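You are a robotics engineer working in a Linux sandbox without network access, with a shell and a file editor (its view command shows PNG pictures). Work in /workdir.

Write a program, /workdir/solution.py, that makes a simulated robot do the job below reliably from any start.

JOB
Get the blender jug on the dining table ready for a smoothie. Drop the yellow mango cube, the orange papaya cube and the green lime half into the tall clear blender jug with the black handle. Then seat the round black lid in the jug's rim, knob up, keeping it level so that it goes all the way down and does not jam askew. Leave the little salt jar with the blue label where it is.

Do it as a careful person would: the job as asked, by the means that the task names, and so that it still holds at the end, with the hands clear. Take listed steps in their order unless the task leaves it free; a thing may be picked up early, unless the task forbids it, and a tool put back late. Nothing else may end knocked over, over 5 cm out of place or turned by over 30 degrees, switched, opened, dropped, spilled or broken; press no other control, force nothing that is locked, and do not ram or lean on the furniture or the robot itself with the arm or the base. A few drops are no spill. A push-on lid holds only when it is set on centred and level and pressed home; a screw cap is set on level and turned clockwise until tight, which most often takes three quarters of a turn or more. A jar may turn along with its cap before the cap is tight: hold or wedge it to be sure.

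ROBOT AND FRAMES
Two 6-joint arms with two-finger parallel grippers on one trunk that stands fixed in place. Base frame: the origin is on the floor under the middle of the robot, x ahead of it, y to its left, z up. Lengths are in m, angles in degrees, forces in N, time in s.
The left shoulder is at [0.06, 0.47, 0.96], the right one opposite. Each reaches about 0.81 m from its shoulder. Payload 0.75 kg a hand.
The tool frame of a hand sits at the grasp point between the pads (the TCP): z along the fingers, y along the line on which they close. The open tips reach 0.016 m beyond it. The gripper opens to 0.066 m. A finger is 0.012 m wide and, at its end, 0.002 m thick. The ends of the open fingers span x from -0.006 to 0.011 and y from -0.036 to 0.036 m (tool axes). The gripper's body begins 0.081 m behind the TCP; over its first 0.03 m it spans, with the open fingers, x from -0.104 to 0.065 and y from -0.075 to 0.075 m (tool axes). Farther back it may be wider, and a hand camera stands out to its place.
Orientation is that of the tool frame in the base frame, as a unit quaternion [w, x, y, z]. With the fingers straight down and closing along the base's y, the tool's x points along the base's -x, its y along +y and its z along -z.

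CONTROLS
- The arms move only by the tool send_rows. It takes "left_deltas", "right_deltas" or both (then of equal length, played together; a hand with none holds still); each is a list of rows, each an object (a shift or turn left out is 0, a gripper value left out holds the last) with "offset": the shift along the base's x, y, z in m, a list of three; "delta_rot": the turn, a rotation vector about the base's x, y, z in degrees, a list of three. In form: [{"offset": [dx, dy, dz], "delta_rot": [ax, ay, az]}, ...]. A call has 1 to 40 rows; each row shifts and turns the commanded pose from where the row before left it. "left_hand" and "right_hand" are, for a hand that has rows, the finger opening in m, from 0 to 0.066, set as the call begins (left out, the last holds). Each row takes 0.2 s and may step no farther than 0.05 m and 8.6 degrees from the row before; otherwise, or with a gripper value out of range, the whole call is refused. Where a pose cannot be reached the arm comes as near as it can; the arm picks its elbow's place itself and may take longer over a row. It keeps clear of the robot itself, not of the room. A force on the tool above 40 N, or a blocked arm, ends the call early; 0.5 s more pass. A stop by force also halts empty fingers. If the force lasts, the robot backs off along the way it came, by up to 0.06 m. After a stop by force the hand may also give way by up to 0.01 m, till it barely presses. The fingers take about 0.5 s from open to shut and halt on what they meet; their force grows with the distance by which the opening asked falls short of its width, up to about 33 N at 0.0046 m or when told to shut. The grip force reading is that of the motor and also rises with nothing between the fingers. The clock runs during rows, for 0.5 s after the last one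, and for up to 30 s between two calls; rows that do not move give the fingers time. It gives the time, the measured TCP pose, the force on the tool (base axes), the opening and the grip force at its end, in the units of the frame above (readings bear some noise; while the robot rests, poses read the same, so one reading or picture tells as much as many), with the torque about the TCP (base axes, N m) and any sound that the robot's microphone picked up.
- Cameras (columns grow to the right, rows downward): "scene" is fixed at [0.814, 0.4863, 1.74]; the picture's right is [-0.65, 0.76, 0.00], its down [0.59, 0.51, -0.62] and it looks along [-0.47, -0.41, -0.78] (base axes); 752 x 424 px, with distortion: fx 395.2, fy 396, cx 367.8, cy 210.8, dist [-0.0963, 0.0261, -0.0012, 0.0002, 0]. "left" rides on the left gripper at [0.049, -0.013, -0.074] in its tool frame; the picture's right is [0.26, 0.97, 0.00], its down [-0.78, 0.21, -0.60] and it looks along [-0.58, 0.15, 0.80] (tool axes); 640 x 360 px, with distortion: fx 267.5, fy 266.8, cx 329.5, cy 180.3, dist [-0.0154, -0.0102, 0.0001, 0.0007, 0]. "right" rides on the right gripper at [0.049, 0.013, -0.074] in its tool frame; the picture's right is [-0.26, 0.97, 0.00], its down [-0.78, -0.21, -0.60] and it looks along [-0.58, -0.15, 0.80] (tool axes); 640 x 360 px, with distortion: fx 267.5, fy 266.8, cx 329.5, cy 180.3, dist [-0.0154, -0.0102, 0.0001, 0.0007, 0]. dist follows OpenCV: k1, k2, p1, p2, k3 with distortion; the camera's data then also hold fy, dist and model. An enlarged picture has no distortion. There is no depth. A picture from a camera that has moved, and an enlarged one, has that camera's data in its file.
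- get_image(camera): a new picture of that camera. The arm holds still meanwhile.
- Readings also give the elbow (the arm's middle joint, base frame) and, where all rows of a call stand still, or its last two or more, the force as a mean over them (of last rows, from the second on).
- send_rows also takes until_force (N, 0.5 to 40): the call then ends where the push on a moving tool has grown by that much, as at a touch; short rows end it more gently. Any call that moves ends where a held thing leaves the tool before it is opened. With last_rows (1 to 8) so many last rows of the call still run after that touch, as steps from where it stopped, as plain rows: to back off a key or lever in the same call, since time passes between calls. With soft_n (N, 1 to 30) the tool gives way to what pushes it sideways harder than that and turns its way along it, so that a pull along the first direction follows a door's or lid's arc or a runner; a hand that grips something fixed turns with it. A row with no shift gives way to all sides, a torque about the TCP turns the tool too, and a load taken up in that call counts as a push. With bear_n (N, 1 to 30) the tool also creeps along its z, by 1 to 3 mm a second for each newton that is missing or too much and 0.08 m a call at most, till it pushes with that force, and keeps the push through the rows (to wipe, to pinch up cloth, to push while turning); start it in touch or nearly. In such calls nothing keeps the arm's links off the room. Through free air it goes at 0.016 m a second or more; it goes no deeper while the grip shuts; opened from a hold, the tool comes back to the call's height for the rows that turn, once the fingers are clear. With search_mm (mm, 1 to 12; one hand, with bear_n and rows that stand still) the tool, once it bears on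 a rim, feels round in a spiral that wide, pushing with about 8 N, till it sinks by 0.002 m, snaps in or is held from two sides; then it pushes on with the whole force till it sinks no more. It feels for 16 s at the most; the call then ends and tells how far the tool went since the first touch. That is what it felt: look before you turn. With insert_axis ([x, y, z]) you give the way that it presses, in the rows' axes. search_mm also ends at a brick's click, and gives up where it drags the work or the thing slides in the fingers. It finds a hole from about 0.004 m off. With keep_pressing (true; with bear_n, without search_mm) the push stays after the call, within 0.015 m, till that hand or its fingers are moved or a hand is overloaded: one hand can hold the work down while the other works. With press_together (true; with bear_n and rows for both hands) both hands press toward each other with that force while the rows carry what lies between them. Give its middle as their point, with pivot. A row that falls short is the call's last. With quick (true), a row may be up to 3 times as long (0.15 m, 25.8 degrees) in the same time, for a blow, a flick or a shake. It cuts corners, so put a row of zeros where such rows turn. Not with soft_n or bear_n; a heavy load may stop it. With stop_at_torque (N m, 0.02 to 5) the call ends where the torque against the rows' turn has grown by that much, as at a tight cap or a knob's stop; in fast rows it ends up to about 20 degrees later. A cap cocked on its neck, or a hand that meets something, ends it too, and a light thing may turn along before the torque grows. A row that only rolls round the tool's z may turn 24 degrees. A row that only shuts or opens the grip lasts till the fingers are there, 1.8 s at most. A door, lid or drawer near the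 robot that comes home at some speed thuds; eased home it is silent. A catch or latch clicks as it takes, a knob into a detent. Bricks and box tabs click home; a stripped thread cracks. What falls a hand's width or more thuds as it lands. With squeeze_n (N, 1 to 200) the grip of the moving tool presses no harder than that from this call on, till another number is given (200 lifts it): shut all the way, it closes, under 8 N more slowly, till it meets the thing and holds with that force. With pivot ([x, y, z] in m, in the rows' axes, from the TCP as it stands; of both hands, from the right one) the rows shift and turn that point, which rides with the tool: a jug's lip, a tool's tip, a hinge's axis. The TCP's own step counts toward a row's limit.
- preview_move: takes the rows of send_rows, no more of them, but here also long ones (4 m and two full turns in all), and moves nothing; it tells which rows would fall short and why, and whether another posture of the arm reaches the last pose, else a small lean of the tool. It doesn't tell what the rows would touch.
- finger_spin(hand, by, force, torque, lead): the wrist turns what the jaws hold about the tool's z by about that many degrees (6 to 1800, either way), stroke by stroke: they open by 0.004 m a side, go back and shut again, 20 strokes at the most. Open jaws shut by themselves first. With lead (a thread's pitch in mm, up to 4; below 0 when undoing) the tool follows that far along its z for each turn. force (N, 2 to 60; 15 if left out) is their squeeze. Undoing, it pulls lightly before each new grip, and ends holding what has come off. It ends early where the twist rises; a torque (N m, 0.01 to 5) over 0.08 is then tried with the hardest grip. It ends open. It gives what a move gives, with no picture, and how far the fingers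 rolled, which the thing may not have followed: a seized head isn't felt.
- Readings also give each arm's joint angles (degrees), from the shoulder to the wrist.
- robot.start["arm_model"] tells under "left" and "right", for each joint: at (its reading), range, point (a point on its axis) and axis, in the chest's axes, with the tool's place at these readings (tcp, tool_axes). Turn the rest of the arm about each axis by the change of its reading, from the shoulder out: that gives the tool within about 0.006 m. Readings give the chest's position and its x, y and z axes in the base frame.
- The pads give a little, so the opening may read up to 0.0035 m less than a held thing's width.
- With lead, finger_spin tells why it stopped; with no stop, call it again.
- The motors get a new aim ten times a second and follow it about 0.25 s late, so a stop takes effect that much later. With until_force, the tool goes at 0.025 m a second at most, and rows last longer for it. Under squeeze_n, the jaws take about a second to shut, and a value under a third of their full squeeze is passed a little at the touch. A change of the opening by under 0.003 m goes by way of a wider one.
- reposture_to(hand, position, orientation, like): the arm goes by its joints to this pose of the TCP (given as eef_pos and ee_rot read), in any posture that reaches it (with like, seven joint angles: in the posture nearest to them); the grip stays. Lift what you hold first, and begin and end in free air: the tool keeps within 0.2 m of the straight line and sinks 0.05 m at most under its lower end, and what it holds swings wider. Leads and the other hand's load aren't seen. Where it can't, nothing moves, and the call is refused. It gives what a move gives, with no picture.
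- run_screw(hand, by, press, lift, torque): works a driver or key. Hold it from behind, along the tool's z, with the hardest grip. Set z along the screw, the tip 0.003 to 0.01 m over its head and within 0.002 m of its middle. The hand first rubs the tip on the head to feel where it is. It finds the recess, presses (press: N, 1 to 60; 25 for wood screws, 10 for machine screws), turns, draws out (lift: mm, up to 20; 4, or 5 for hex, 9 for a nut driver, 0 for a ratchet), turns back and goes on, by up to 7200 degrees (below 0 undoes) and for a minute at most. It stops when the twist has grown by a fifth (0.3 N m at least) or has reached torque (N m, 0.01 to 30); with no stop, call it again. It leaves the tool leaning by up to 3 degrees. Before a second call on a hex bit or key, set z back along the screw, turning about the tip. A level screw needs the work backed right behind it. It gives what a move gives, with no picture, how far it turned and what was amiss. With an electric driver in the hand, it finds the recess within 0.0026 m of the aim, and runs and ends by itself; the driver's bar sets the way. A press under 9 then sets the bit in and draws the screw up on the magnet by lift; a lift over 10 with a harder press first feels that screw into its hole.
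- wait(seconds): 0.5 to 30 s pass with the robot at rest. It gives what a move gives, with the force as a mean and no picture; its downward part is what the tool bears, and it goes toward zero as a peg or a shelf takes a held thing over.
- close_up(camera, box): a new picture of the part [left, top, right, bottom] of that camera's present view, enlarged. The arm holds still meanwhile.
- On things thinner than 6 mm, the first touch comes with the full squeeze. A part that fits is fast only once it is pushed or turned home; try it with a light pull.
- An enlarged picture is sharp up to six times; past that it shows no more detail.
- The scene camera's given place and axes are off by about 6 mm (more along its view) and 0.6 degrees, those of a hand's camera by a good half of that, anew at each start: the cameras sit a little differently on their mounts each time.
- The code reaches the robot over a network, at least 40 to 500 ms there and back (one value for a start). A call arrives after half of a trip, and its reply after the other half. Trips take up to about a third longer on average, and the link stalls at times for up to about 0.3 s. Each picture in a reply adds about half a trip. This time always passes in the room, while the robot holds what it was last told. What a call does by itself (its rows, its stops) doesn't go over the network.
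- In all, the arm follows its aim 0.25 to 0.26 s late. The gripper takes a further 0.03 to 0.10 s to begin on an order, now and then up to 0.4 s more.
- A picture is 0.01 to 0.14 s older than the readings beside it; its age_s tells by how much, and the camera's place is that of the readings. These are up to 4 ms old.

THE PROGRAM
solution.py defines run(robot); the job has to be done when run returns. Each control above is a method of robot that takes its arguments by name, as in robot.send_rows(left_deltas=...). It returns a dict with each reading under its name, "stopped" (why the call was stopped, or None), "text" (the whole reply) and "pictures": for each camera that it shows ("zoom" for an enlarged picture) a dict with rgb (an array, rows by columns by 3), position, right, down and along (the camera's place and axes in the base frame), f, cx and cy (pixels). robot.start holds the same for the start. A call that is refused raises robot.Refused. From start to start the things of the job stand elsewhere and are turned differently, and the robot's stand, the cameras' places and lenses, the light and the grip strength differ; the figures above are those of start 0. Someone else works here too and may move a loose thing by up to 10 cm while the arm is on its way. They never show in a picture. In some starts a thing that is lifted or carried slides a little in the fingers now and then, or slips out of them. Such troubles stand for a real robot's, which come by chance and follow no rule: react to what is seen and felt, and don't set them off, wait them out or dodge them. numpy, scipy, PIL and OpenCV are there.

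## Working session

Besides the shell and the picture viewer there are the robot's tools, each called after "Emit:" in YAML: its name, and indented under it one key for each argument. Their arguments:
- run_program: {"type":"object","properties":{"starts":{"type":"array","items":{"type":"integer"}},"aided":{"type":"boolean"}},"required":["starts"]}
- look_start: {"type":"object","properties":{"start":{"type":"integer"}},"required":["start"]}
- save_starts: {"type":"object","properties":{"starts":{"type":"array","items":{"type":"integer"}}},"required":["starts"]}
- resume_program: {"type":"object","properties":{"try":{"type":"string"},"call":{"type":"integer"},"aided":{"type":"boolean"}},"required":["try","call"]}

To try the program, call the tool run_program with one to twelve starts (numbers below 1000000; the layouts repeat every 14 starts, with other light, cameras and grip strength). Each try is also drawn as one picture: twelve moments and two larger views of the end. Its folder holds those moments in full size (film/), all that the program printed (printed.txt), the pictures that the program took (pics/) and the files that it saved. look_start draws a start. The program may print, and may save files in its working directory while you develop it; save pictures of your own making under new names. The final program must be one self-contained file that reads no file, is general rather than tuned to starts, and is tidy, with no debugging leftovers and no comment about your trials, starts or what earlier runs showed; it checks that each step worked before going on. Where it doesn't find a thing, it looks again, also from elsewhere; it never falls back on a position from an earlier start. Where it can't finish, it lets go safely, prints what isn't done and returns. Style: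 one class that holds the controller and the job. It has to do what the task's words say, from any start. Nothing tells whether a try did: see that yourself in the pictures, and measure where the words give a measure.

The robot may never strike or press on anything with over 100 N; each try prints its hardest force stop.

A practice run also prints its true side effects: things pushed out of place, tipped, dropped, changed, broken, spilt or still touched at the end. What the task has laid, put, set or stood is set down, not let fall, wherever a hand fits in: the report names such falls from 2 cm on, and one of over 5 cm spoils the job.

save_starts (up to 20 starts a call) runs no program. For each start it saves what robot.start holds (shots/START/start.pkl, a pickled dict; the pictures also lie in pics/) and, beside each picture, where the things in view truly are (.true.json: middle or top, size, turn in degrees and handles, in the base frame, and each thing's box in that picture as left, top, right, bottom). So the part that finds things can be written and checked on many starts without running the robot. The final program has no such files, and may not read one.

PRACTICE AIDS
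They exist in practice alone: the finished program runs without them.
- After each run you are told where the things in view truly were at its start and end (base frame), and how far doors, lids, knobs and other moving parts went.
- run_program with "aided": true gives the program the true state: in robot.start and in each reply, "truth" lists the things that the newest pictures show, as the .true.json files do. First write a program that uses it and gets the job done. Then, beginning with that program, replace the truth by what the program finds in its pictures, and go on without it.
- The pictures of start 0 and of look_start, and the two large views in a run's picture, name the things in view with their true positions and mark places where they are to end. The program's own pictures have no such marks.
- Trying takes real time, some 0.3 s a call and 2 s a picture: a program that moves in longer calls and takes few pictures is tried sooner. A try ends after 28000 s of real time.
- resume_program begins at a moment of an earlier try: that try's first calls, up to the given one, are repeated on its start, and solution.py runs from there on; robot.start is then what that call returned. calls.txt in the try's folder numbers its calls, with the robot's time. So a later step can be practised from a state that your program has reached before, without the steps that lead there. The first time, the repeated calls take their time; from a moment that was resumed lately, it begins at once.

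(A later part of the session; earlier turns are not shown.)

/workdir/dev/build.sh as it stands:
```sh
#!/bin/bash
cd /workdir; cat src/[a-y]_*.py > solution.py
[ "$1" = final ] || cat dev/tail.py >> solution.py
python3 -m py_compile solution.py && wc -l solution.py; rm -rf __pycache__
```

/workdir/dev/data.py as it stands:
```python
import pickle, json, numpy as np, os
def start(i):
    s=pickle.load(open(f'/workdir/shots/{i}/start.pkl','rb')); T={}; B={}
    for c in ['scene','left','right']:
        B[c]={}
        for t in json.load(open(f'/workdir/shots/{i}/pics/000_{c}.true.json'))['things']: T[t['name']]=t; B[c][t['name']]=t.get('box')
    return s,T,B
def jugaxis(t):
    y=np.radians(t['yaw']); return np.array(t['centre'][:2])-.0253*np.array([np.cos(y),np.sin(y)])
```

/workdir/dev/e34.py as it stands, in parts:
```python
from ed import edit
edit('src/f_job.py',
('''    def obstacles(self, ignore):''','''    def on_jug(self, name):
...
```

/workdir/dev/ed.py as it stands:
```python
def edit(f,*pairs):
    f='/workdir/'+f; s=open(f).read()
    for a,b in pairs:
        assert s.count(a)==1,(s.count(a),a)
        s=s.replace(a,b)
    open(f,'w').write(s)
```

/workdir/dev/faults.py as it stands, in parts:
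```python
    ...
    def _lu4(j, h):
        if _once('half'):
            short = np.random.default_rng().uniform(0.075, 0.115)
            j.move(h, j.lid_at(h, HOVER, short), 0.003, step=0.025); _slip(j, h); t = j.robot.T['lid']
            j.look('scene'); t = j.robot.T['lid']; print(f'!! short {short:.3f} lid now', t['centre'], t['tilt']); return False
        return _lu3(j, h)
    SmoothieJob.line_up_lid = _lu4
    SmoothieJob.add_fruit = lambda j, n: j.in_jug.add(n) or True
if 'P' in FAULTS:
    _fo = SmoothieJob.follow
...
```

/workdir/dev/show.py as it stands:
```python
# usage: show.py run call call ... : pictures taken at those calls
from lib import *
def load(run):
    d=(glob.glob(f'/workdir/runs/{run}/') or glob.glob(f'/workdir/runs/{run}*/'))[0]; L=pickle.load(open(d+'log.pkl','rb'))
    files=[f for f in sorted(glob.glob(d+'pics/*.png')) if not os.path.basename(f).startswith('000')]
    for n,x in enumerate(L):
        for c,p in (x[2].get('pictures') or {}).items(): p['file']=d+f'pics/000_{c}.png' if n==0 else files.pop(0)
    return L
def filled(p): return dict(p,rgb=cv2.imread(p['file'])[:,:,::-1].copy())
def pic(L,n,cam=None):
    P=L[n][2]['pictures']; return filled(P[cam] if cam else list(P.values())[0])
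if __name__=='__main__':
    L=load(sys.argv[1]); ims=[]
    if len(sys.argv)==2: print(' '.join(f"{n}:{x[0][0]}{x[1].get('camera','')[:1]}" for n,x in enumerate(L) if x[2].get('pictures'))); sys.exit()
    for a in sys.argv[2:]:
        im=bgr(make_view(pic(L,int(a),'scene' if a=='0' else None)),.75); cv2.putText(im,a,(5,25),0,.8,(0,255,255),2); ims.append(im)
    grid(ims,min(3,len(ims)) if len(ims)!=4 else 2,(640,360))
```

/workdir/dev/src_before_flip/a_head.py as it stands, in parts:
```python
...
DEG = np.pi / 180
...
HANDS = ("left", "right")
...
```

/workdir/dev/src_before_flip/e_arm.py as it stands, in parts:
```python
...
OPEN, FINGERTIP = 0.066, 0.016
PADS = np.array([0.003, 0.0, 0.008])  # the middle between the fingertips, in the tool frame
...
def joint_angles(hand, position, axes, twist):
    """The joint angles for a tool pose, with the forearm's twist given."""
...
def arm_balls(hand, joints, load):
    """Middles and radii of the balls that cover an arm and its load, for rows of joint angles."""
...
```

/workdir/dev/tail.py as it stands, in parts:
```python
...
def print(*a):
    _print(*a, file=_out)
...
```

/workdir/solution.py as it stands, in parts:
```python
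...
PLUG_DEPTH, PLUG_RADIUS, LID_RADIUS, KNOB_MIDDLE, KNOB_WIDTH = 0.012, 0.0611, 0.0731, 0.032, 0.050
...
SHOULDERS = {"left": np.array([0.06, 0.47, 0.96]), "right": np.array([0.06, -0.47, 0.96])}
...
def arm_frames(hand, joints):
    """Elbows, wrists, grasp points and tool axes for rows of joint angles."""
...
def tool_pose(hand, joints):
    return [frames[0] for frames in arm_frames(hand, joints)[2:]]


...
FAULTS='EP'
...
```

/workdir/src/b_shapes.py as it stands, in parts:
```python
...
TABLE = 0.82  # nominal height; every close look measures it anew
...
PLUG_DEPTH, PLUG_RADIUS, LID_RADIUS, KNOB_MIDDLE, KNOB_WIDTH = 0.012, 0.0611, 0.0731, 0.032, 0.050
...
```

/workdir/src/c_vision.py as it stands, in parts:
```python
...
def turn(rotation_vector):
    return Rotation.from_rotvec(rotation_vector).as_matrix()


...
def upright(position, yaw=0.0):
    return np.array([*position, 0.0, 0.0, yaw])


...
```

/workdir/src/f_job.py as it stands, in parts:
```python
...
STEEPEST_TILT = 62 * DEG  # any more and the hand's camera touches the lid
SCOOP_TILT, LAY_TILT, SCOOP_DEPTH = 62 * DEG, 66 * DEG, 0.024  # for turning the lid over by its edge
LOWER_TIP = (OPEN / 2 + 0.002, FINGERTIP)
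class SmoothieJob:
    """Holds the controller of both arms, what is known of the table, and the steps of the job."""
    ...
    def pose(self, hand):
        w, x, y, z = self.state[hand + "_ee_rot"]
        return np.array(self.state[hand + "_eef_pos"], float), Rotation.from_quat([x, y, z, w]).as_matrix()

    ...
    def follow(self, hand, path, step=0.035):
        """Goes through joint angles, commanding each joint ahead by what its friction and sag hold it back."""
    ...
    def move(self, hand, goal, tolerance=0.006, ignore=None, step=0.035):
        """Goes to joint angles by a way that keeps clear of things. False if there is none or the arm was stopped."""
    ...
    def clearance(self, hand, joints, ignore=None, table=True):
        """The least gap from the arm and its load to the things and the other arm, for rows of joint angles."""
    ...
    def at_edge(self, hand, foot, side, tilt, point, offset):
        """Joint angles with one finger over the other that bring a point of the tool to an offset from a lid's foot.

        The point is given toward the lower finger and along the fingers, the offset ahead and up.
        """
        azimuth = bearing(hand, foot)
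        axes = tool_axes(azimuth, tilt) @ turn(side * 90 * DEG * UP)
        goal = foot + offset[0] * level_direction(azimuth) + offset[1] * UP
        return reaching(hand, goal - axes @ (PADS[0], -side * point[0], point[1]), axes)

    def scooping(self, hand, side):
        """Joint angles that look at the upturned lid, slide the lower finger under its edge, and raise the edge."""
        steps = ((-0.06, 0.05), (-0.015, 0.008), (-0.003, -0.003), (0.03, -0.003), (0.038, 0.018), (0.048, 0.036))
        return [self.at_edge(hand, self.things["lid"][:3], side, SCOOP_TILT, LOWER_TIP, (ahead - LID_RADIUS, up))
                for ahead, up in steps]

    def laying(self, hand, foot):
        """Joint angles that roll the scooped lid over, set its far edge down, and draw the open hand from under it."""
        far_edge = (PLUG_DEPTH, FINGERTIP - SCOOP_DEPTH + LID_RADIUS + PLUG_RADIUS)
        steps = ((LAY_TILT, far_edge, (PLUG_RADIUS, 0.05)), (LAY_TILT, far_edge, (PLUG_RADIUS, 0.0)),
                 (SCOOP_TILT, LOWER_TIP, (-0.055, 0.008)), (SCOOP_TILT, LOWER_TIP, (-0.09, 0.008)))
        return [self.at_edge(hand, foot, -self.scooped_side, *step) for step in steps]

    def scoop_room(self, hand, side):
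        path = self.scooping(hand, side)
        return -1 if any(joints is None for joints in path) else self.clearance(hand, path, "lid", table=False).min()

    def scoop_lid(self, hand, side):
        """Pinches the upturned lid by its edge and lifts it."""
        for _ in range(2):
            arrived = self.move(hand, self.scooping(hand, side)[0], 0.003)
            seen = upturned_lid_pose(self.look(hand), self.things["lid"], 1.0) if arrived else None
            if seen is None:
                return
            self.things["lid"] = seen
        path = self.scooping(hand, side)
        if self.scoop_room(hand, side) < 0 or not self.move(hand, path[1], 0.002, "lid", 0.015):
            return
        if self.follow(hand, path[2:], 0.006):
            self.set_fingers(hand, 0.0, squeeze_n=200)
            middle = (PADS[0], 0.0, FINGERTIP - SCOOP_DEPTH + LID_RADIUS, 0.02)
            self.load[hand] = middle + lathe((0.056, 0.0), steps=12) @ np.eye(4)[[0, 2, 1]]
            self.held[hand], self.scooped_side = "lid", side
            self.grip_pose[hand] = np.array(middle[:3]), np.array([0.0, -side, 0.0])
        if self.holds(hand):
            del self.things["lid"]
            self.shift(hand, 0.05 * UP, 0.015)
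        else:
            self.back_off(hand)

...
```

View /workdir/runs/031_start1/film.png

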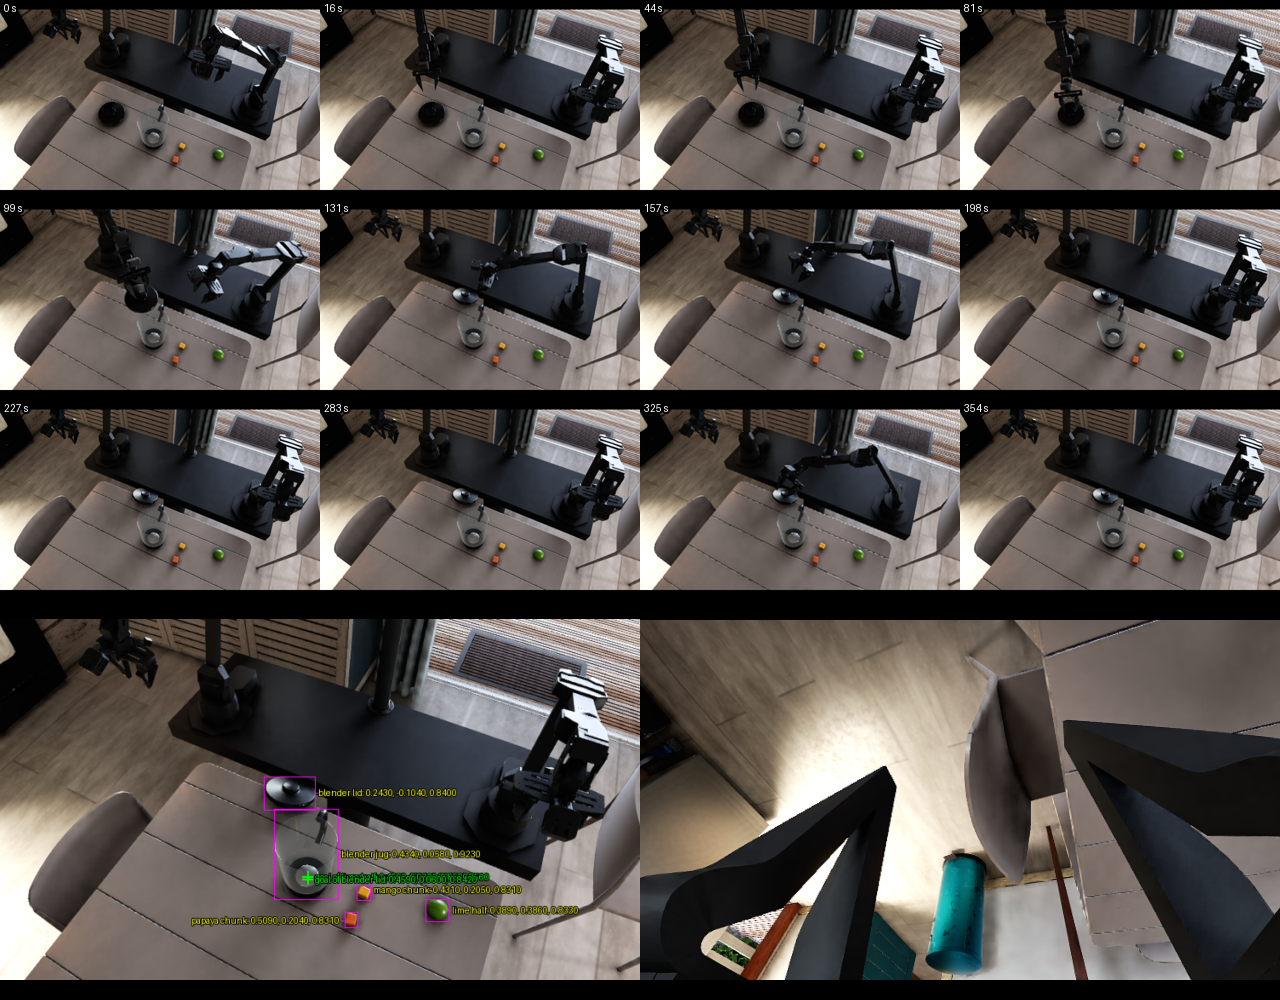

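```bash
cd /workdir/dev; cat lib.py | head -30; cat > t37.py <<'EOF'
from show import *
L=load('031_start8')
np.set_printoptions(linewidth=200,suppress=True,precision=3)
for n in range(155,162):
    nm,kw,r=L[n]; print(n,nm,{k:(len(v) if 'deltas' in k else v) for k,v in kw.items()},r.get('time'),r.get('left_eef_pos'),r.get('right_eef_pos'),r.get('heard'),(r.get('stopped') or '')[:300])
    for t in r.get('truth') or []:
        if 'blender' in t['name']: print('    ',t['name'],t['centre'],t['tilt'],t['yaw'])
prev=[x[2] for x in L[:159] if 'left_eef_pos' in x[2]][-1]
p=np.array(prev['left_eef_pos']); w,x,y,z=prev['left_ee_rot']; R=Rotation.from_quat([x,y,z,w]).as_matrix()
jug=np.array([0.483-0.0253,0.059])
for i,row in enumerate(L[159][1]['left_deltas']):
    p=p+row['offset']; R=turn(np.array(row.get('delta_rot',[0,0,0]))*DEG)@R
    j=joint_angles('left',p,R,0.); m,r=arm_balls('left',j,np.zeros((0,4))); m=m[0]
    b=np.linalg.norm(m[:,:2]-jug,axis=1)-0.07; a=m[:,2]-1.025
    g=(np.hypot(b.clip(0),a.clip(0))+np.maximum(a,b).clip(max=0)-r)
    print(i+1,p,j/DEG,'gap',round(g.min(),3),g.argmin())
EOF
python3 t37.py
```

```text
import glob,pickle,sys,json
sys.path.insert(0,'/workdir/dev')
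for f in sorted(glob.glob('/workdir/src/[a-y]_*.py')): exec(compile(open(f).read(),f,'exec'))
from data import *
np.set_printoptions(linewidth=200,suppress=True,precision=2)
def bgr(view,g=.6): return np.ascontiguousarray((255*(view['rgb'][:,:,::-1]/255.)**g).astype(np.uint8))
def draw(im,view,groups,pose,k=1,col=(0,255,255),nrm=0):
    for g in groups:
        for u,n in zip(project(view,place(pose,g[1])),g[2]):
            if np.abs(u).max()<3000:
                q=(u+.5)*k-.5; cv2.circle(im,(int(q[0]*16),int(q[1]*16)),12,col,-1,cv2.LINE_AA,4)
                if nrm: cv2.line(im,tuple(q.astype(int)),tuple((q+nrm*n).astype(int)),(0,0,255))
    return im
def grid(ims,n,size=None,out='/workdir/pics/a.png'):
    size=size or ims[0].shape[1::-1]; ims=[cv2.resize(i,size,interpolation=cv2.INTER_AREA) for i in ims]
    ims+=[np.zeros_like(ims[0])]*(-len(ims)%n)
    cv2.imwrite(out,np.vstack([np.hstack(ims[i:i+n]) for i in range(0,len(ims),n)]))
def truthof(r): return {t['name']:t for t in r.get('truth',[])}
155 get_image {'camera': 'scene'} None None None None 
     blender jug [0.483, 0.059, 0.923] 0 1.0
     blender lid [0.357, -0.162, 0.848] 8 98.0
156 send_rows {'right_deltas': 13} 317.2 [0.2968, 0.4747, 1.1665] [0.2999, -0.226, 0.913] None 
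     blender jug [0.483, 0.059, 0.923] 0 1.0
     blender lid [0.338, -0.18, 0.868] 31 100.0
157 send_rows {'right_deltas': 28} 323.5 [0.2967, 0.4747, 1.1666] [0.3012, -0.4704, 1.1607] None 
     blender jug [0.483, 0.059, 0.923] 0 1.0
     blender lid [0.359, -0.179, 0.839] 0 120.0
158 get_image {'camera': 'scene'} None None None None 
     blender jug [0.483, 0.059, 0.923] 0 1.0
     blender lid [0.359, -0.179, 0.839] 0 120.0
159 send_rows {'left_deltas': 32} 331.9 [0.3062, -0.1009, 1.036] [0.3007, -0.4707, 1.1625] None stopped in row 31 (left hand): the force on the tool passed its limit at 44 N (the readings are from after the stop); the commanded pose is now the measured one
     blender jug [0.421, -0.006, 0.924] 2 8.0
     blender lid [0.359, -0.179, 0.839] 0 120.0
160 send_rows {'left_deltas': 29} 338.4 [0.2961, 0.4679, 1.1765] [0.3006, -0.4707, 1.1625] None 
     blender jug [0.421, -0.009, 0.923] 0 9.0
     blender lid [0.359, -0.179, 0.839] 0 120.0
161 get_image {'camera': 'scene'} None None None None 
     blender jug [0.421, -0.009, 0.923] 0 9.0
     blender lid [0.359, -0.179, 0.839] 0 120.0
1 [0.309 0.47  1.162] [ -0.432 -18.456  89.367   0.    107.965  -1.04 ] gap 0.343 8
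2 [0.316 0.466 1.161] [ -1.477 -17.778  89.019   0.    106.913  -0.995] gap 0.336 8
3 [0.324 0.46  1.16 ] [ -2.698 -16.985  88.611   0.    105.682  -0.942] gap 0.329 8
4 [0.333 0.452 1.158] [ -4.174 -16.03   88.121   0.    104.197  -0.88 ] gap 0.32 8
5 [0.343 0.442 1.156] [ -5.963 -14.872  87.527   0.    102.397  -0.807] gap 0.309 8
6 [0.355 0.43  1.153] [ -8.111 -13.487  86.818   0.    100.237  -0.722] gap 0.295 8
7 [0.369 0.414 1.15 ] [-10.639 -11.859  85.987   0.     97.695  -0.626] gap 0.278 8
8 [0.383 0.394 1.147] [-13.547  -9.993  85.037   0.     94.772  -0.521] gap 0.258 7
9 [0.398 0.369 1.143] [-16.815  -7.902  83.976   0.     91.488  -0.409] gap 0.233 6
10 [0.411 0.34  1.138] [-20.4    -5.616  82.824   0.     87.885  -0.296] gap 0.204 6
11 [0.423 0.307 1.133] [-24.241  -3.177  81.602   0.     84.023  -0.185] gap 0.173 6
12 [0.431 0.271 1.127] [-28.263  -0.633  80.337   0.     79.976  -0.08 ] gap 0.14 6
13 [0.436 0.232 1.121] [-32.378   1.96   79.06    0.     75.83    0.015] gap 0.109 6
14 [0.436 0.191 1.115] [-36.496   4.544  77.801   0.     71.675   0.099] gap 0.082 6
15 [0.432 0.151 1.108] [-40.524   7.062  76.587   0.     67.604   0.169] gap 0.067 6
16 [0.425 0.112 1.102] [-44.376   9.46   75.444   0.     63.704   0.226] gap 0.06 6
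17 [0.414 0.075 1.096] [-47.974  11.694  74.392   0.     60.052   0.271] gap 0.054 6
18 [0.401 0.042 1.091] [-51.258  13.726  73.446   0.     56.714   0.304] gap 0.049 0
19 [0.387 0.014 1.086] [-54.183  15.531  72.614   0.     53.733   0.328] gap 0.044 0
20 [ 0.373 -0.011  1.081] [-56.728  17.098  71.899   0.     51.136   0.345] gap 0.04 0
21 [ 0.359 -0.031  1.077] [-58.891  18.428  71.297   0.     48.925   0.356] gap 0.044 0
22 [ 0.348 -0.047  1.074] [-60.695  19.535  70.8     0.     47.078   0.363] gap 0.054 1
23 [ 0.337 -0.061  1.071] [-62.183  20.447  70.393   0.     45.554   0.368] gap 0.063 2
24 [ 0.328 -0.072  1.069] [-63.416  21.202  70.058   0.     44.289   0.371] gap 0.069 2
25 [ 0.32  -0.081  1.067] [-64.47   21.847  69.773   0.     43.207   0.373] gap 0.076 2
26 [ 0.312 -0.089  1.065] [-65.432  22.435  69.513   0.     42.219   0.375] gap 0.082 2
27 [ 0.312 -0.089  1.043] [-65.436  23.157  72.142   0.     39.759   0.401] gap 0.071 2
28 [ 0.313 -0.091  1.01 ] [-65.442  24.765  76.067   0.     34.228   0.436] gap 0.054 3
29 [ 0.313 -0.091  0.965] [-65.442  26.921  81.344   0.     26.796   0.48 ] gap 0.043 4
30 [ 0.311 -0.088  0.933] [-65.434  28.523  85.275   0.     21.265   0.512] gap 0.042 4
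31 [ 0.31  -0.085  0.918] [-65.429  29.233  87.02    0.     18.81    0.525] gap 0.042 4
32 [ 0.31  -0.085  0.918] [-65.429  29.233  87.02    0.     18.81    0.525] gap 0.042 4
```

```bash
cd /workdir/dev; python3 - <<'EOF'
from ed import edit
edit('src/f_job.py',
('''SCOOP_TILT, LAY_TILT, SCOOP_DEPTH = 62 * DEG, 66 * DEG, 0.024''','''SCOOP_TILT, SCOOP_DEPTH = 62 * DEG, 0.028'''),
('''        steps = ((LAY_TILT, far_edge, (PLUG_RADIUS, 0.05)), (LAY_TILT, far_edge, (PLUG_RADIUS, 0.0)),
                 (SCOOP_TILT, LOWER_TIP, (-0.055, 0.008)), (SCOOP_TILT, LOWER_TIP, (-0.09, 0.008)))
''','''        steps = ((SCOOP_TILT, far_edge, (PLUG_RADIUS, 0.05)), (SCOOP_TILT, far_edge, (PLUG_RADIUS, 0.0)),
                 (SCOOP_TILT, LOWER_TIP, (-0.055, 0.01)), (42 * DEG, LOWER_TIP, (-0.095, 0.01)))
'''),
('''        path = self.scooping(hand, side)
        return -1 if any(joints is None for joints in path) else self.clearance(hand, path, "lid", table=False).min()
''','''        """The least gap that scooping leaves to other things, and between the wrist and its own shoulder."""
        path = self.scooping(hand, side)
        if any(joints is None for joints in path):
            return -np.inf
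        unfolded = np.linalg.norm(arm_frames(hand, path)[1] - SHOULDERS[hand], axis=1) - 0.17
        return min(*self.clearance(hand, path, "lid", table=False), *unfolded)
'''),
('''        path = self.scooping(hand, side)
        if self.scoop_room(hand, side) < 0 or not self.move(hand, path[1], 0.002, "lid", 0.015):
            return
        if self.follow(hand, path[2:], 0.006):
''','''        path = self.scooping(hand, side)
        if self.scoop_room(hand, side) < 0 or not self.move(hand, path[1], 0.002, "lid", 0.015):
            return
        if self.follow(hand, path[2:3], 0.006):  # where the table holds the fingertip up, the rest goes higher too
            self.things["lid"][2] += max(self.pose(hand)[0][2] - tool_pose(hand, path[2])[0][2], 0)
        if self.scoop_room(hand, side) > -0.005 and self.follow(hand, self.scooping(hand, side)[3:], 0.006):
'''),
('''        steps = ((-0.06, 0.05), (-0.015, 0.008), (-0.003, -0.003), (0.03, -0.003), (0.038, 0.018), (0.048, 0.036))''',
 '''        steps = ((-0.06, 0.05), (-0.015, 0.012), (-0.005, -0.003), (0.03, -0.002), (0.038, 0.018), (0.048, 0.036))'''))
s=open('faults.py').read()
s=s.replace("    SmoothieJob.add_fruit = lambda j, n: j.in_jug.add(n) or True\n","    if 'F' not in FAULTS: SmoothieJob.add_fruit = lambda j, n: j.in_jug.add(n) or True\n").replace("uniform(0.075, 0.115)","uniform(0.075, 0.095)")
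open('faults.py','w').write(s)
EOF
./build.sh; echo "FAULTS='EF'" >> ../solution.py; cat faults.py >> ../solution.py
```

```text
1584 solution.py
```

Emit:
run_program:
  starts: [1,3,4,5,6,8,11,12]
  aided: true

```text
start 1: the program ran to its end; ended at 388 s after 196 calls; force stops 0; side effects: none; picture: runs/032_start1/film.png
truly, at the start (base frame, m): mango chunk middle [0.431, 0.205, 0.831], turned 87.0 degrees; blender jug middle [0.434, 0.058, 0.923], turned -176.0 degrees; papaya chunk middle [0.509, 0.204, 0.831], turned -169.0 degrees; lime half middle [0.389, 0.386, 0.833], turned -8.0 degrees; blender lid middle [0.428, -0.214, 0.839], turned -120.0 degrees
truly, at the end (base frame, m): mango chunk middle [0.473, 0.09, 0.857], turned 153.0 degrees; blender jug middle [0.434, 0.058, 0.923], turned -176.0 degrees; papaya chunk middle [0.468, 0.025, 0.86], turned 107.0 degrees; lime half middle [0.435, 0.061, 0.863], turned -71.0 degrees; blender lid middle [0.46, 0.059, 1.032], turned -15.0 degrees
   .. call 26 heard thud DROP mango z 1.033 r 4 tilt 2 jug moved (0.0 1.0 0.0)
[ 89 t163.2] look_closely r lid NOT SEEN 0.58 78
[112 t222.7] grip lid -> False width 0.0656
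[112 t222.7] take lid FAILED
!! INJECTED slip
!! short 0.075 lid now [0.237, -0.157, 0.84] 0
[144 t294.8] measure_lid None TRUE (-222.2 -217.8 -192.5) tilt 0 | l None 0.89/219 0.33/56 | s None 0.33/56 0.66/82
The lid is seated.
pictures 78 calls 196 time 387.6

start 3: the program ran to its end; ended at 244 s after 128 calls; force stops 0; side effects: blender lid is still touched; picture: runs/032_start3/film.png
truly, at the start (base frame, m): mango chunk middle [0.452, 0.163, 0.831], turned 110.0 degrees; blender jug middle [0.528, -0.008, 0.923], turned 129.0 degrees; papaya chunk middle [0.557, 0.324, 0.831], turned 177.0 degrees; lime half middle [0.37, 0.401, 0.833], turned -126.0 degrees; blender lid middle [0.488, -0.231, 0.839], turned -95.0 degrees
truly, at the end (base frame, m): mango chunk middle [0.538, 0.004, 0.858], turned -78.0 degrees; blender jug middle [0.528, -0.008, 0.923], turned 129.0 degrees; papaya chunk middle [0.515, -0.02, 0.86], turned 118.0 degrees; lime half middle [0.554, -0.047, 0.863], turned -149.0 degrees; blender lid middle [0.302, -0.483, 1.105], turned -4.0 degrees
!! INJECTED slip
!! short 0.085 lid now [0.408, -0.12, 0.839] 180
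[109 t185.1] measure_lid None TRUE (-135.9 -92.3 -193.5) tilt 180 | l None 0.91/223 0.49/65 | s None 0.49/65 0.54/68
[114 t198.6] take lid FAILED
[125 t233.4] scoop_lid !! r side 1 held lid width 0.0242 joints (44.1 6.3 132.2 0.2 -19.1 89.2)
[125 t233.4] put_down -> False
[125 t233.4] put_down -> False
[127 t237.8] regain_posture !! r calls 1 joints (39.3 -19.6 131.1 -2.1 13.6 81.1) cmd (39.3 -21.2 130.1 -3.7 13.9 82.6) None
Not done: the lid is not seated.
pictures 49 calls 128 time 244.1

start 4: the program ran to its end; ended at 316 s after 144 calls; force stops 0; side effects: blender lid is still touched; picture: runs/032_start4/film.png
truly, at the start (base frame, m): mango chunk middle [0.367, 0.245, 0.831], turned -83.0 degrees; blender jug middle [0.459, 0.043, 0.923], turned 94.0 degrees; papaya chunk middle [0.618, 0.351, 0.831], turned 164.0 degrees; lime half middle [0.349, 0.414, 0.833], turned -69.0 degrees; blender lid middle [0.421, -0.262, 0.839], turned -4.0 degrees
truly, at the end (base frame, m): mango chunk middle [0.432, 0.018, 0.858], turned -79.0 degrees; blender jug middle [0.463, 0.048, 0.923], turned 95.0 degrees; papaya chunk middle [0.475, 0.057, 0.863], turned 143.0 degrees; lime half middle [0.476, 0.001, 0.863], turned -122.0 degrees; blender lid middle [0.296, -0.492, 1.095], turned 1.0 degrees
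   !! call 94 STOPPED stopped in row 10 (right hand): the held thing left the tool; the commanded pose is now the measured one
[ 97 t186.5] grip lid -> False width 0.0657
[ 97 t186.5] take lid FAILED
!! INJECTED slip
!! short 0.089 lid now [0.382, -0.093, 0.839] 180
[127 t261.0] measure_lid None TRUE (-78.3 -110.7 -193.5) tilt 180 | l None 0.93/229 0.39/61 | s None 0.39/61 0.58/73
[132 t276.3] take lid FAILED
[141 t305.4] scoop_lid !! r side 1 held lid width 0.0251 joints (48.3 5.4 130.8 2.1 -17.6 87.8)
[141 t305.4] put_down -> False
[141 t305.4] put_down -> False
[143 t309.4] regain_posture !! r calls 1 joints (41.2 -3.2 120.3 -2.5 10.8 79.7) cmd (41.1 -5.3 119.5 -4.8 10.8 81.6) None
Not done: the lid is not seated.
pictures 53 calls 144 time 315.9

start 5: the program ran to its end; ended at 183 s after 114 calls; force stops 0; side effects: none; picture: runs/032_start5/film.png
truly, at the start (base frame, m): mango chunk middle [0.423, 0.385, 0.831], turned 76.0 degrees; blender jug middle [0.48, 0.12, 0.923], turned -157.0 degrees; papaya chunk middle [0.477, 0.292, 0.831], turned -82.0 degrees; lime half middle [0.319, 0.434, 0.833], turned -112.0 degrees; blender lid middle [0.366, -0.21, 0.839], turned 15.0 degrees
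truly, at the end (base frame, m): mango chunk middle [0.524, 0.102, 0.859], turned -144.0 degrees; blender jug middle [0.48, 0.12, 0.923], turned -157.0 degrees; papaya chunk middle [0.519, 0.158, 0.858], turned -40.0 degrees; lime half middle [0.482, 0.122, 0.863], turned -139.0 degrees; blender lid middle [0.338, 0.273, 0.839], turned 60.0 degrees
!! INJECTED slip
!! short 0.080 lid now [0.338, 0.273, 0.839] 180
[108 t168.6] measure_lid None TRUE (-165.3 143.1 -193.5) tilt 180 | r None 0.90/220 0.49/86 | s None 0.49/86 0.50/62
[113 t179.8] take lid FAILED
Not done: the lid is not seated.
pictures 49 calls 114 time 183.4

start 6: the program ran to its end; ended at 256 s after 161 calls; force stops 0; side effects: none; picture: runs/032_start6/film.png
truly, at the start (base frame, m): mango chunk middle [0.31, 0.143, 0.831], turned -41.0 degrees; blender jug middle [0.52, -0.019, 0.923], turned -177.0 degrees; papaya chunk middle [0.412, 0.126, 0.831], turned 134.0 degrees; lime half middle [0.3, 0.236, 0.833], turned -86.0 degrees; blender lid middle [0.505, -0.218, 0.839], turned 40.0 degrees
truly, at the end (base frame, m): mango chunk middle [0.513, -0.026, 0.858], turned -76.0 degrees; blender jug middle [0.52, -0.019, 0.923], turned -177.0 degrees; papaya chunk middle [0.545, 0.015, 0.858], turned -91.0 degrees; lime half middle [0.561, -0.031, 0.863], turned -21.0 degrees; blender lid middle [0.546, -0.019, 1.032], turned -13.0 degrees
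!! INJECTED slip
!! short 0.082 lid now [0.308, -0.234, 0.839] 0
[115 t184.2] measure_lid None TRUE (-237.3 -216.3 -193.5) tilt 0 | l None 0.91/223 0.58/77 | s None 0.58/77 0.58/72
The lid is seated.
pictures 67 calls 161 time 256.3

start 8: the program ran to its end; ended at 188 s after 103 calls; force stops 0; side effects: none; picture: runs/032_start8/film.png
truly, at the start (base frame, m): mango chunk middle [0.336, 0.22, 0.831], turned 102.0 degrees; blender jug middle [0.483, 0.059, 0.923], turned 1.0 degrees; papaya chunk middle [0.539, 0.313, 0.831], turned 140.0 degrees; lime half middle [0.318, 0.39, 0.833], turned -172.0 degrees; blender lid middle [0.452, -0.208, 0.839], turned -102.0 degrees
truly, at the end (base frame, m): mango chunk middle [0.459, 0.023, 0.86], turned 86.0 degrees; blender jug middle [0.483, 0.059, 0.923], turned 1.0 degrees; papaya chunk middle [0.439, 0.085, 0.86], turned -164.0 degrees; lime half middle [0.476, 0.051, 0.866], turned -116.0 degrees; blender lid middle [0.33, -0.119, 0.839], turned 18.0 degrees
!! INJECTED slip
!! short 0.081 lid now [0.33, -0.119, 0.839] 180
[ 96 t163.8] measure_lid None TRUE (-127.7 -177.6 -193.5) tilt 180 | l None 0.86/211 0.42/64 | s None 0.42/64 0.64/80
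[102 t181.1] take lid FAILED
Not done: the lid is not seated.
pictures 43 calls 103 time 188.4

start 11: the program ran to its end; ended at 313 s after 156 calls; force stops 0; side effects: blender lid is still touched; picture: runs/032_start11/film.png
truly, at the start (base frame, m): mango chunk middle [0.375, 0.174, 0.831], turned 102.0 degrees; blender jug middle [0.469, -0.005, 0.923], turned -55.0 degrees; papaya chunk middle [0.514, 0.169, 0.831], turned -136.0 degrees; lime half middle [0.363, 0.365, 0.833], turned -21.0 degrees; blender lid middle [0.469, -0.246, 0.839], turned -97.0 degrees
truly, at the end (base frame, m): mango chunk middle [0.431, 0.036, 0.859], turned 143.0 degrees; blender jug middle [0.471, -0.003, 0.923], turned -54.0 degrees; papaya chunk middle [0.47, -0.009, 0.859], turned -136.0 degrees; lime half middle [0.451, 0.008, 0.885], turned -86.0 degrees; blender lid middle [0.301, -0.472, 1.102], turned -5.0 degrees
   !! call 67 STOPPED stopped in row 6 (left hand): the held thing left the tool; the commanded pose is now the measured one
[ 70 t125.2] grip lime -> False width 0.0662
[ 70 t125.2] take lime FAILED
   !! call 84 STOPPED stopped in row 1 (left hand): the held thing left the tool; the commanded pose is now the measured one
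[ 86 t152.7] grip lime -> False width 0.0661
[ 86 t152.7] take lime FAILED
!! INJECTED slip
!! short 0.082 lid now [0.385, -0.114, 0.839] 180
[139 t261.0] measure_lid None TRUE (-69.5 -129.7 -193.5) tilt 180 | l None 0.87/213 0.47/62 | s None 0.47/62 0.63/79
[143 t276.4] regain_posture !! r calls 1 joints (42.2 -16.7 140.6 0.1 12.3 -0.2) cmd (42.2 -18.1 139.8 -0.2 12.2 0.5) None
[146 t279.3] take lid FAILED
[155 t308.0] scoop_lid !! r side 1 held lid width 0.0242 joints (46.3 3.1 132.5 -3.0 -15.8 92.3)
[155 t308.0] put_down -> False
[155 t308.0] put_down -> False
Not done: the lid is not seated.
pictures 59 calls 156 time 312.7

start 12: the program ran to its end; ended at 254 s after 140 calls; force stops 0; side effects: none; picture: runs/032_start12/film.png
truly, at the start (base frame, m): mango chunk middle [0.411, 0.274, 0.831], turned -39.0 degrees; blender jug middle [0.432, 0.076, 0.923], turned -178.0 degrees; papaya chunk middle [0.56, 0.244, 0.831], turned -168.0 degrees; lime half middle [0.41, 0.397, 0.833], turned -14.0 degrees; blender lid middle [0.412, -0.133, 0.839], turned 121.0 degrees
truly, at the end (base frame, m): mango chunk middle [0.481, 0.098, 0.858], turned -36.0 degrees; blender jug middle [0.432, 0.076, 0.923], turned -178.0 degrees; papaya chunk middle [0.475, 0.045, 0.86], turned -62.0 degrees; lime half middle [0.436, 0.071, 0.863], turned 28.0 degrees; blender lid middle [0.457, 0.077, 1.032], turned 55.0 degrees
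!! INJECTED slip
!! short 0.080 lid now [0.238, -0.143, 0.84] 0
[ 95 t170.9] measure_lid None TRUE (-219.3 -219.9 -192.5) tilt 0 | l None 0.89/218 0.52/69 | s None 0.52/69 0.47/60
The lid is seated.
pictures 63 calls 140 time 253.6
```

```bash
cd /workdir/dev; python3 - <<'EOF'
from ed import edit
edit('src/f_job.py',
('goal - axes @ (PADS[0], -side * point[0], point[1]), axes)','goal - axes @ (0.0, -side * point[0], point[1]), axes)'),
('middle = (PADS[0], 0.0, FINGERTIP - SCOOP_DEPTH + LID_RADIUS, 0.02)','middle = (0.0, 0.0, FINGERTIP - SCOOP_DEPTH + LID_RADIUS, 0.02)'))
EOF
cat > t38.py <<'EOF'
from show import *
L=load('032_start8')
class R: start=L[0][2]
R.start=dict(L[103][2]) if 'left_eef_pos' in L[103][2] else L[0][2]
j=SmoothieJob(R); j.things={'jug':upright([0.458,0.059,TABLE])}; j.handle=np.array([180*DEG])
for x in np.arange(0.26,0.5,0.03):
    row=''
    for y in np.arange(-0.27,0.36,0.03):
        j.things['lid']=upright([x,y,TABLE])
        if np.hypot(x-.458,y-.059)<.125: row+='   .'; continue
        r={h:max(j.scoop_room(h,s) for s in (1,-1)) for h in HANDS}
        row+='  '+('L' if r['left']>0 else '-')+('R' if r['right']>0 else '-')
    print(f'{x:.2f}',row)
j.things.pop('lid')
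for h in HANDS:
    j.scooped_side=1
    for x in np.arange(0.35,0.56,0.04):
        print(h,f'{x:.2f}',' '.join('  --- ' if any(q is None for q in p) else f'{p[1][4]/DEG:3.0f}/{p[3][4]/DEG:2.0f}' for y in np.arange(-0.22,0.35,0.04) for p in [j.laying(h,np.array([x,y,TABLE]))]))
for h,f in (('left',[0.33,-0.119]),('right',[0.33,-0.119]),('left',[0.338,0.273]),('right',[0.338,0.273])):
    j.things['lid']=upright([*f,TABLE]); p=j.scooping(h,1); print(h,f,j.scoop_room(h,1),[None if q is None else (q[[2,4]]/DEG).round().tolist() for q in p])
EOF
python3 t38.py
```

```text
0.26   L-  L-  L-  L-  L-  L-  L-  L-  LR  LR  LR  -R  -R  -R  -R  -R  -R  -R  -R  --  --
0.29   L-  L-  L-  L-  L-  L-  L-  L-  LR  LR  LR  -R  -R  -R  -R  -R  -R  -R  -R  --  --
0.32   L-  L-  L-  L-  L-  L-  L-  -R  LR  LR  LR  LR  -R  -R  --  --  -R  -R  -R  --  --
0.35   --  L-  L-  L-  L-  --  -R  -R  -R   .   .   .   .   .  --  --  --  --  --  --  --
0.38   --  L-  L-  --  --  -R  -R  -R   .   .   .   .   .   .   .  --  --  --  --  --  --
0.41   --  L-  L-  --  -R  -R  -R  -R   .   .   .   .   .   .   .  --  --  --  --  --  --
0.44   --  --  --  -R  -R  -R  -R   .   .   .   .   .   .   .   .   .  --  --  --  --  --
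0.47   --  --  -R  -R  -R  -R  -R   .   .   .   .   .   .   .   .   .  L-  --  --  --  --
left 0.35   1/26  -5/20 -11/14 -15/10 -20/ 6 -24/ 2 -27/-1 -31/-3 -34/-6 -36/-7 -39/-9 -41/-9 -42/-9 -43/-8   --- 
left 0.39   5/29  -2/22  -8/17 -13/12 -17/ 8 -21/ 4 -25/ 1 -28/-2 -31/-4 -34/-6 -36/-7 -38/-9 -40/-9 -41/-9 -42/-9
left 0.43   9/34   1/26  -5/20 -10/15 -15/11 -19/ 7 -22/ 4 -26/ 1 -29/-2 -31/-4 -34/-6 -36/-7 -37/-8 -39/-9 -40/-9
left 0.47  15/41   6/30  -1/23  -7/18 -11/14 -15/10 -19/ 6 -23/ 3 -26/ 1 -28/-2 -31/-3 -33/-5 -34/-6 -36/-7 -37/-8
left 0.51   ---   11/36   3/28  -3/22  -8/17 -12/13 -16/ 9 -19/ 6 -22/ 4 -25/ 1 -27/-1 -29/-3 -31/-4 -33/-5 -34/-6
left 0.55   ---    ---    9/34   2/27  -3/21  -8/17 -12/13 -15/10 -19/ 7 -21/ 4 -24/ 2 -26/ 0 -28/-1 -29/-2 -30/-3
right 0.35 -41/-9 -39/-9 -36/-7 -34/-6 -31/-3 -27/-1 -24/ 2 -20/ 6 -15/10 -11/14  -5/20   1/26  10/35   ---    --- 
right 0.39 -38/-9 -36/-7 -34/-6 -31/-4 -28/-2 -25/ 1 -21/ 4 -17/ 8 -13/12  -8/17  -2/22   5/29  15/40   ---    --- 
right 0.43 -36/-7 -34/-6 -31/-4 -29/-2 -26/ 1 -22/ 4 -19/ 7 -15/11 -10/15  -5/20   1/26   9/34   ---    ---    --- 
right 0.47 -33/-5 -31/-3 -28/-2 -26/ 1 -23/ 3 -19/ 6 -15/10 -11/14  -7/18  -1/23   6/30  15/41   ---    ---    --- 
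right 0.51 -29/-3 -27/-1 -25/ 1 -22/ 4 -19/ 6 -16/ 9 -12/13  -8/17  -3/22   3/28  11/36   ---    ---    ---    --- 
right 0.55 -26/ 0 -24/ 2 -21/ 4 -19/ 7 -15/10 -12/13  -8/17  -3/21   2/27   9/34   ---    ---    ---    ---    --- 
left [0.33, -0.119] 0.01218165514235878 [[122.0, -21.0], [112.0, -23.0], [110.0, -23.0], [101.0, -19.0], [98.0, -15.0], [95.0, -11.0]]
right [0.33, -0.119] -0.02788710569020475 [[164.0, -34.0], [157.0, -45.0], [155.0, -49.0], [148.0, -44.0], [146.0, -38.0], [144.0, -33.0]]
left [0.338, 0.273] -inf [None, None, None, [168.0, -57.0], [166.0, -48.0], [164.0, -39.0]]
right [0.338, 0.273] -0.03718109452314794 [[84.0, -4.0], [69.0, -1.0], [65.0, -0.0], [47.0, 9.0], [42.0, 13.0], [33.0, 20.0]]
```

```bash
cd /workdir/dev; sed -i 's/uniform(0.075, 0.095)/uniform(0.08, 0.092)/' faults.py; ./build.sh; echo "FAULTS='E'" >> ../solution.py; cat faults.py >> ../solution.py
```

```text
1584 solution.py
```

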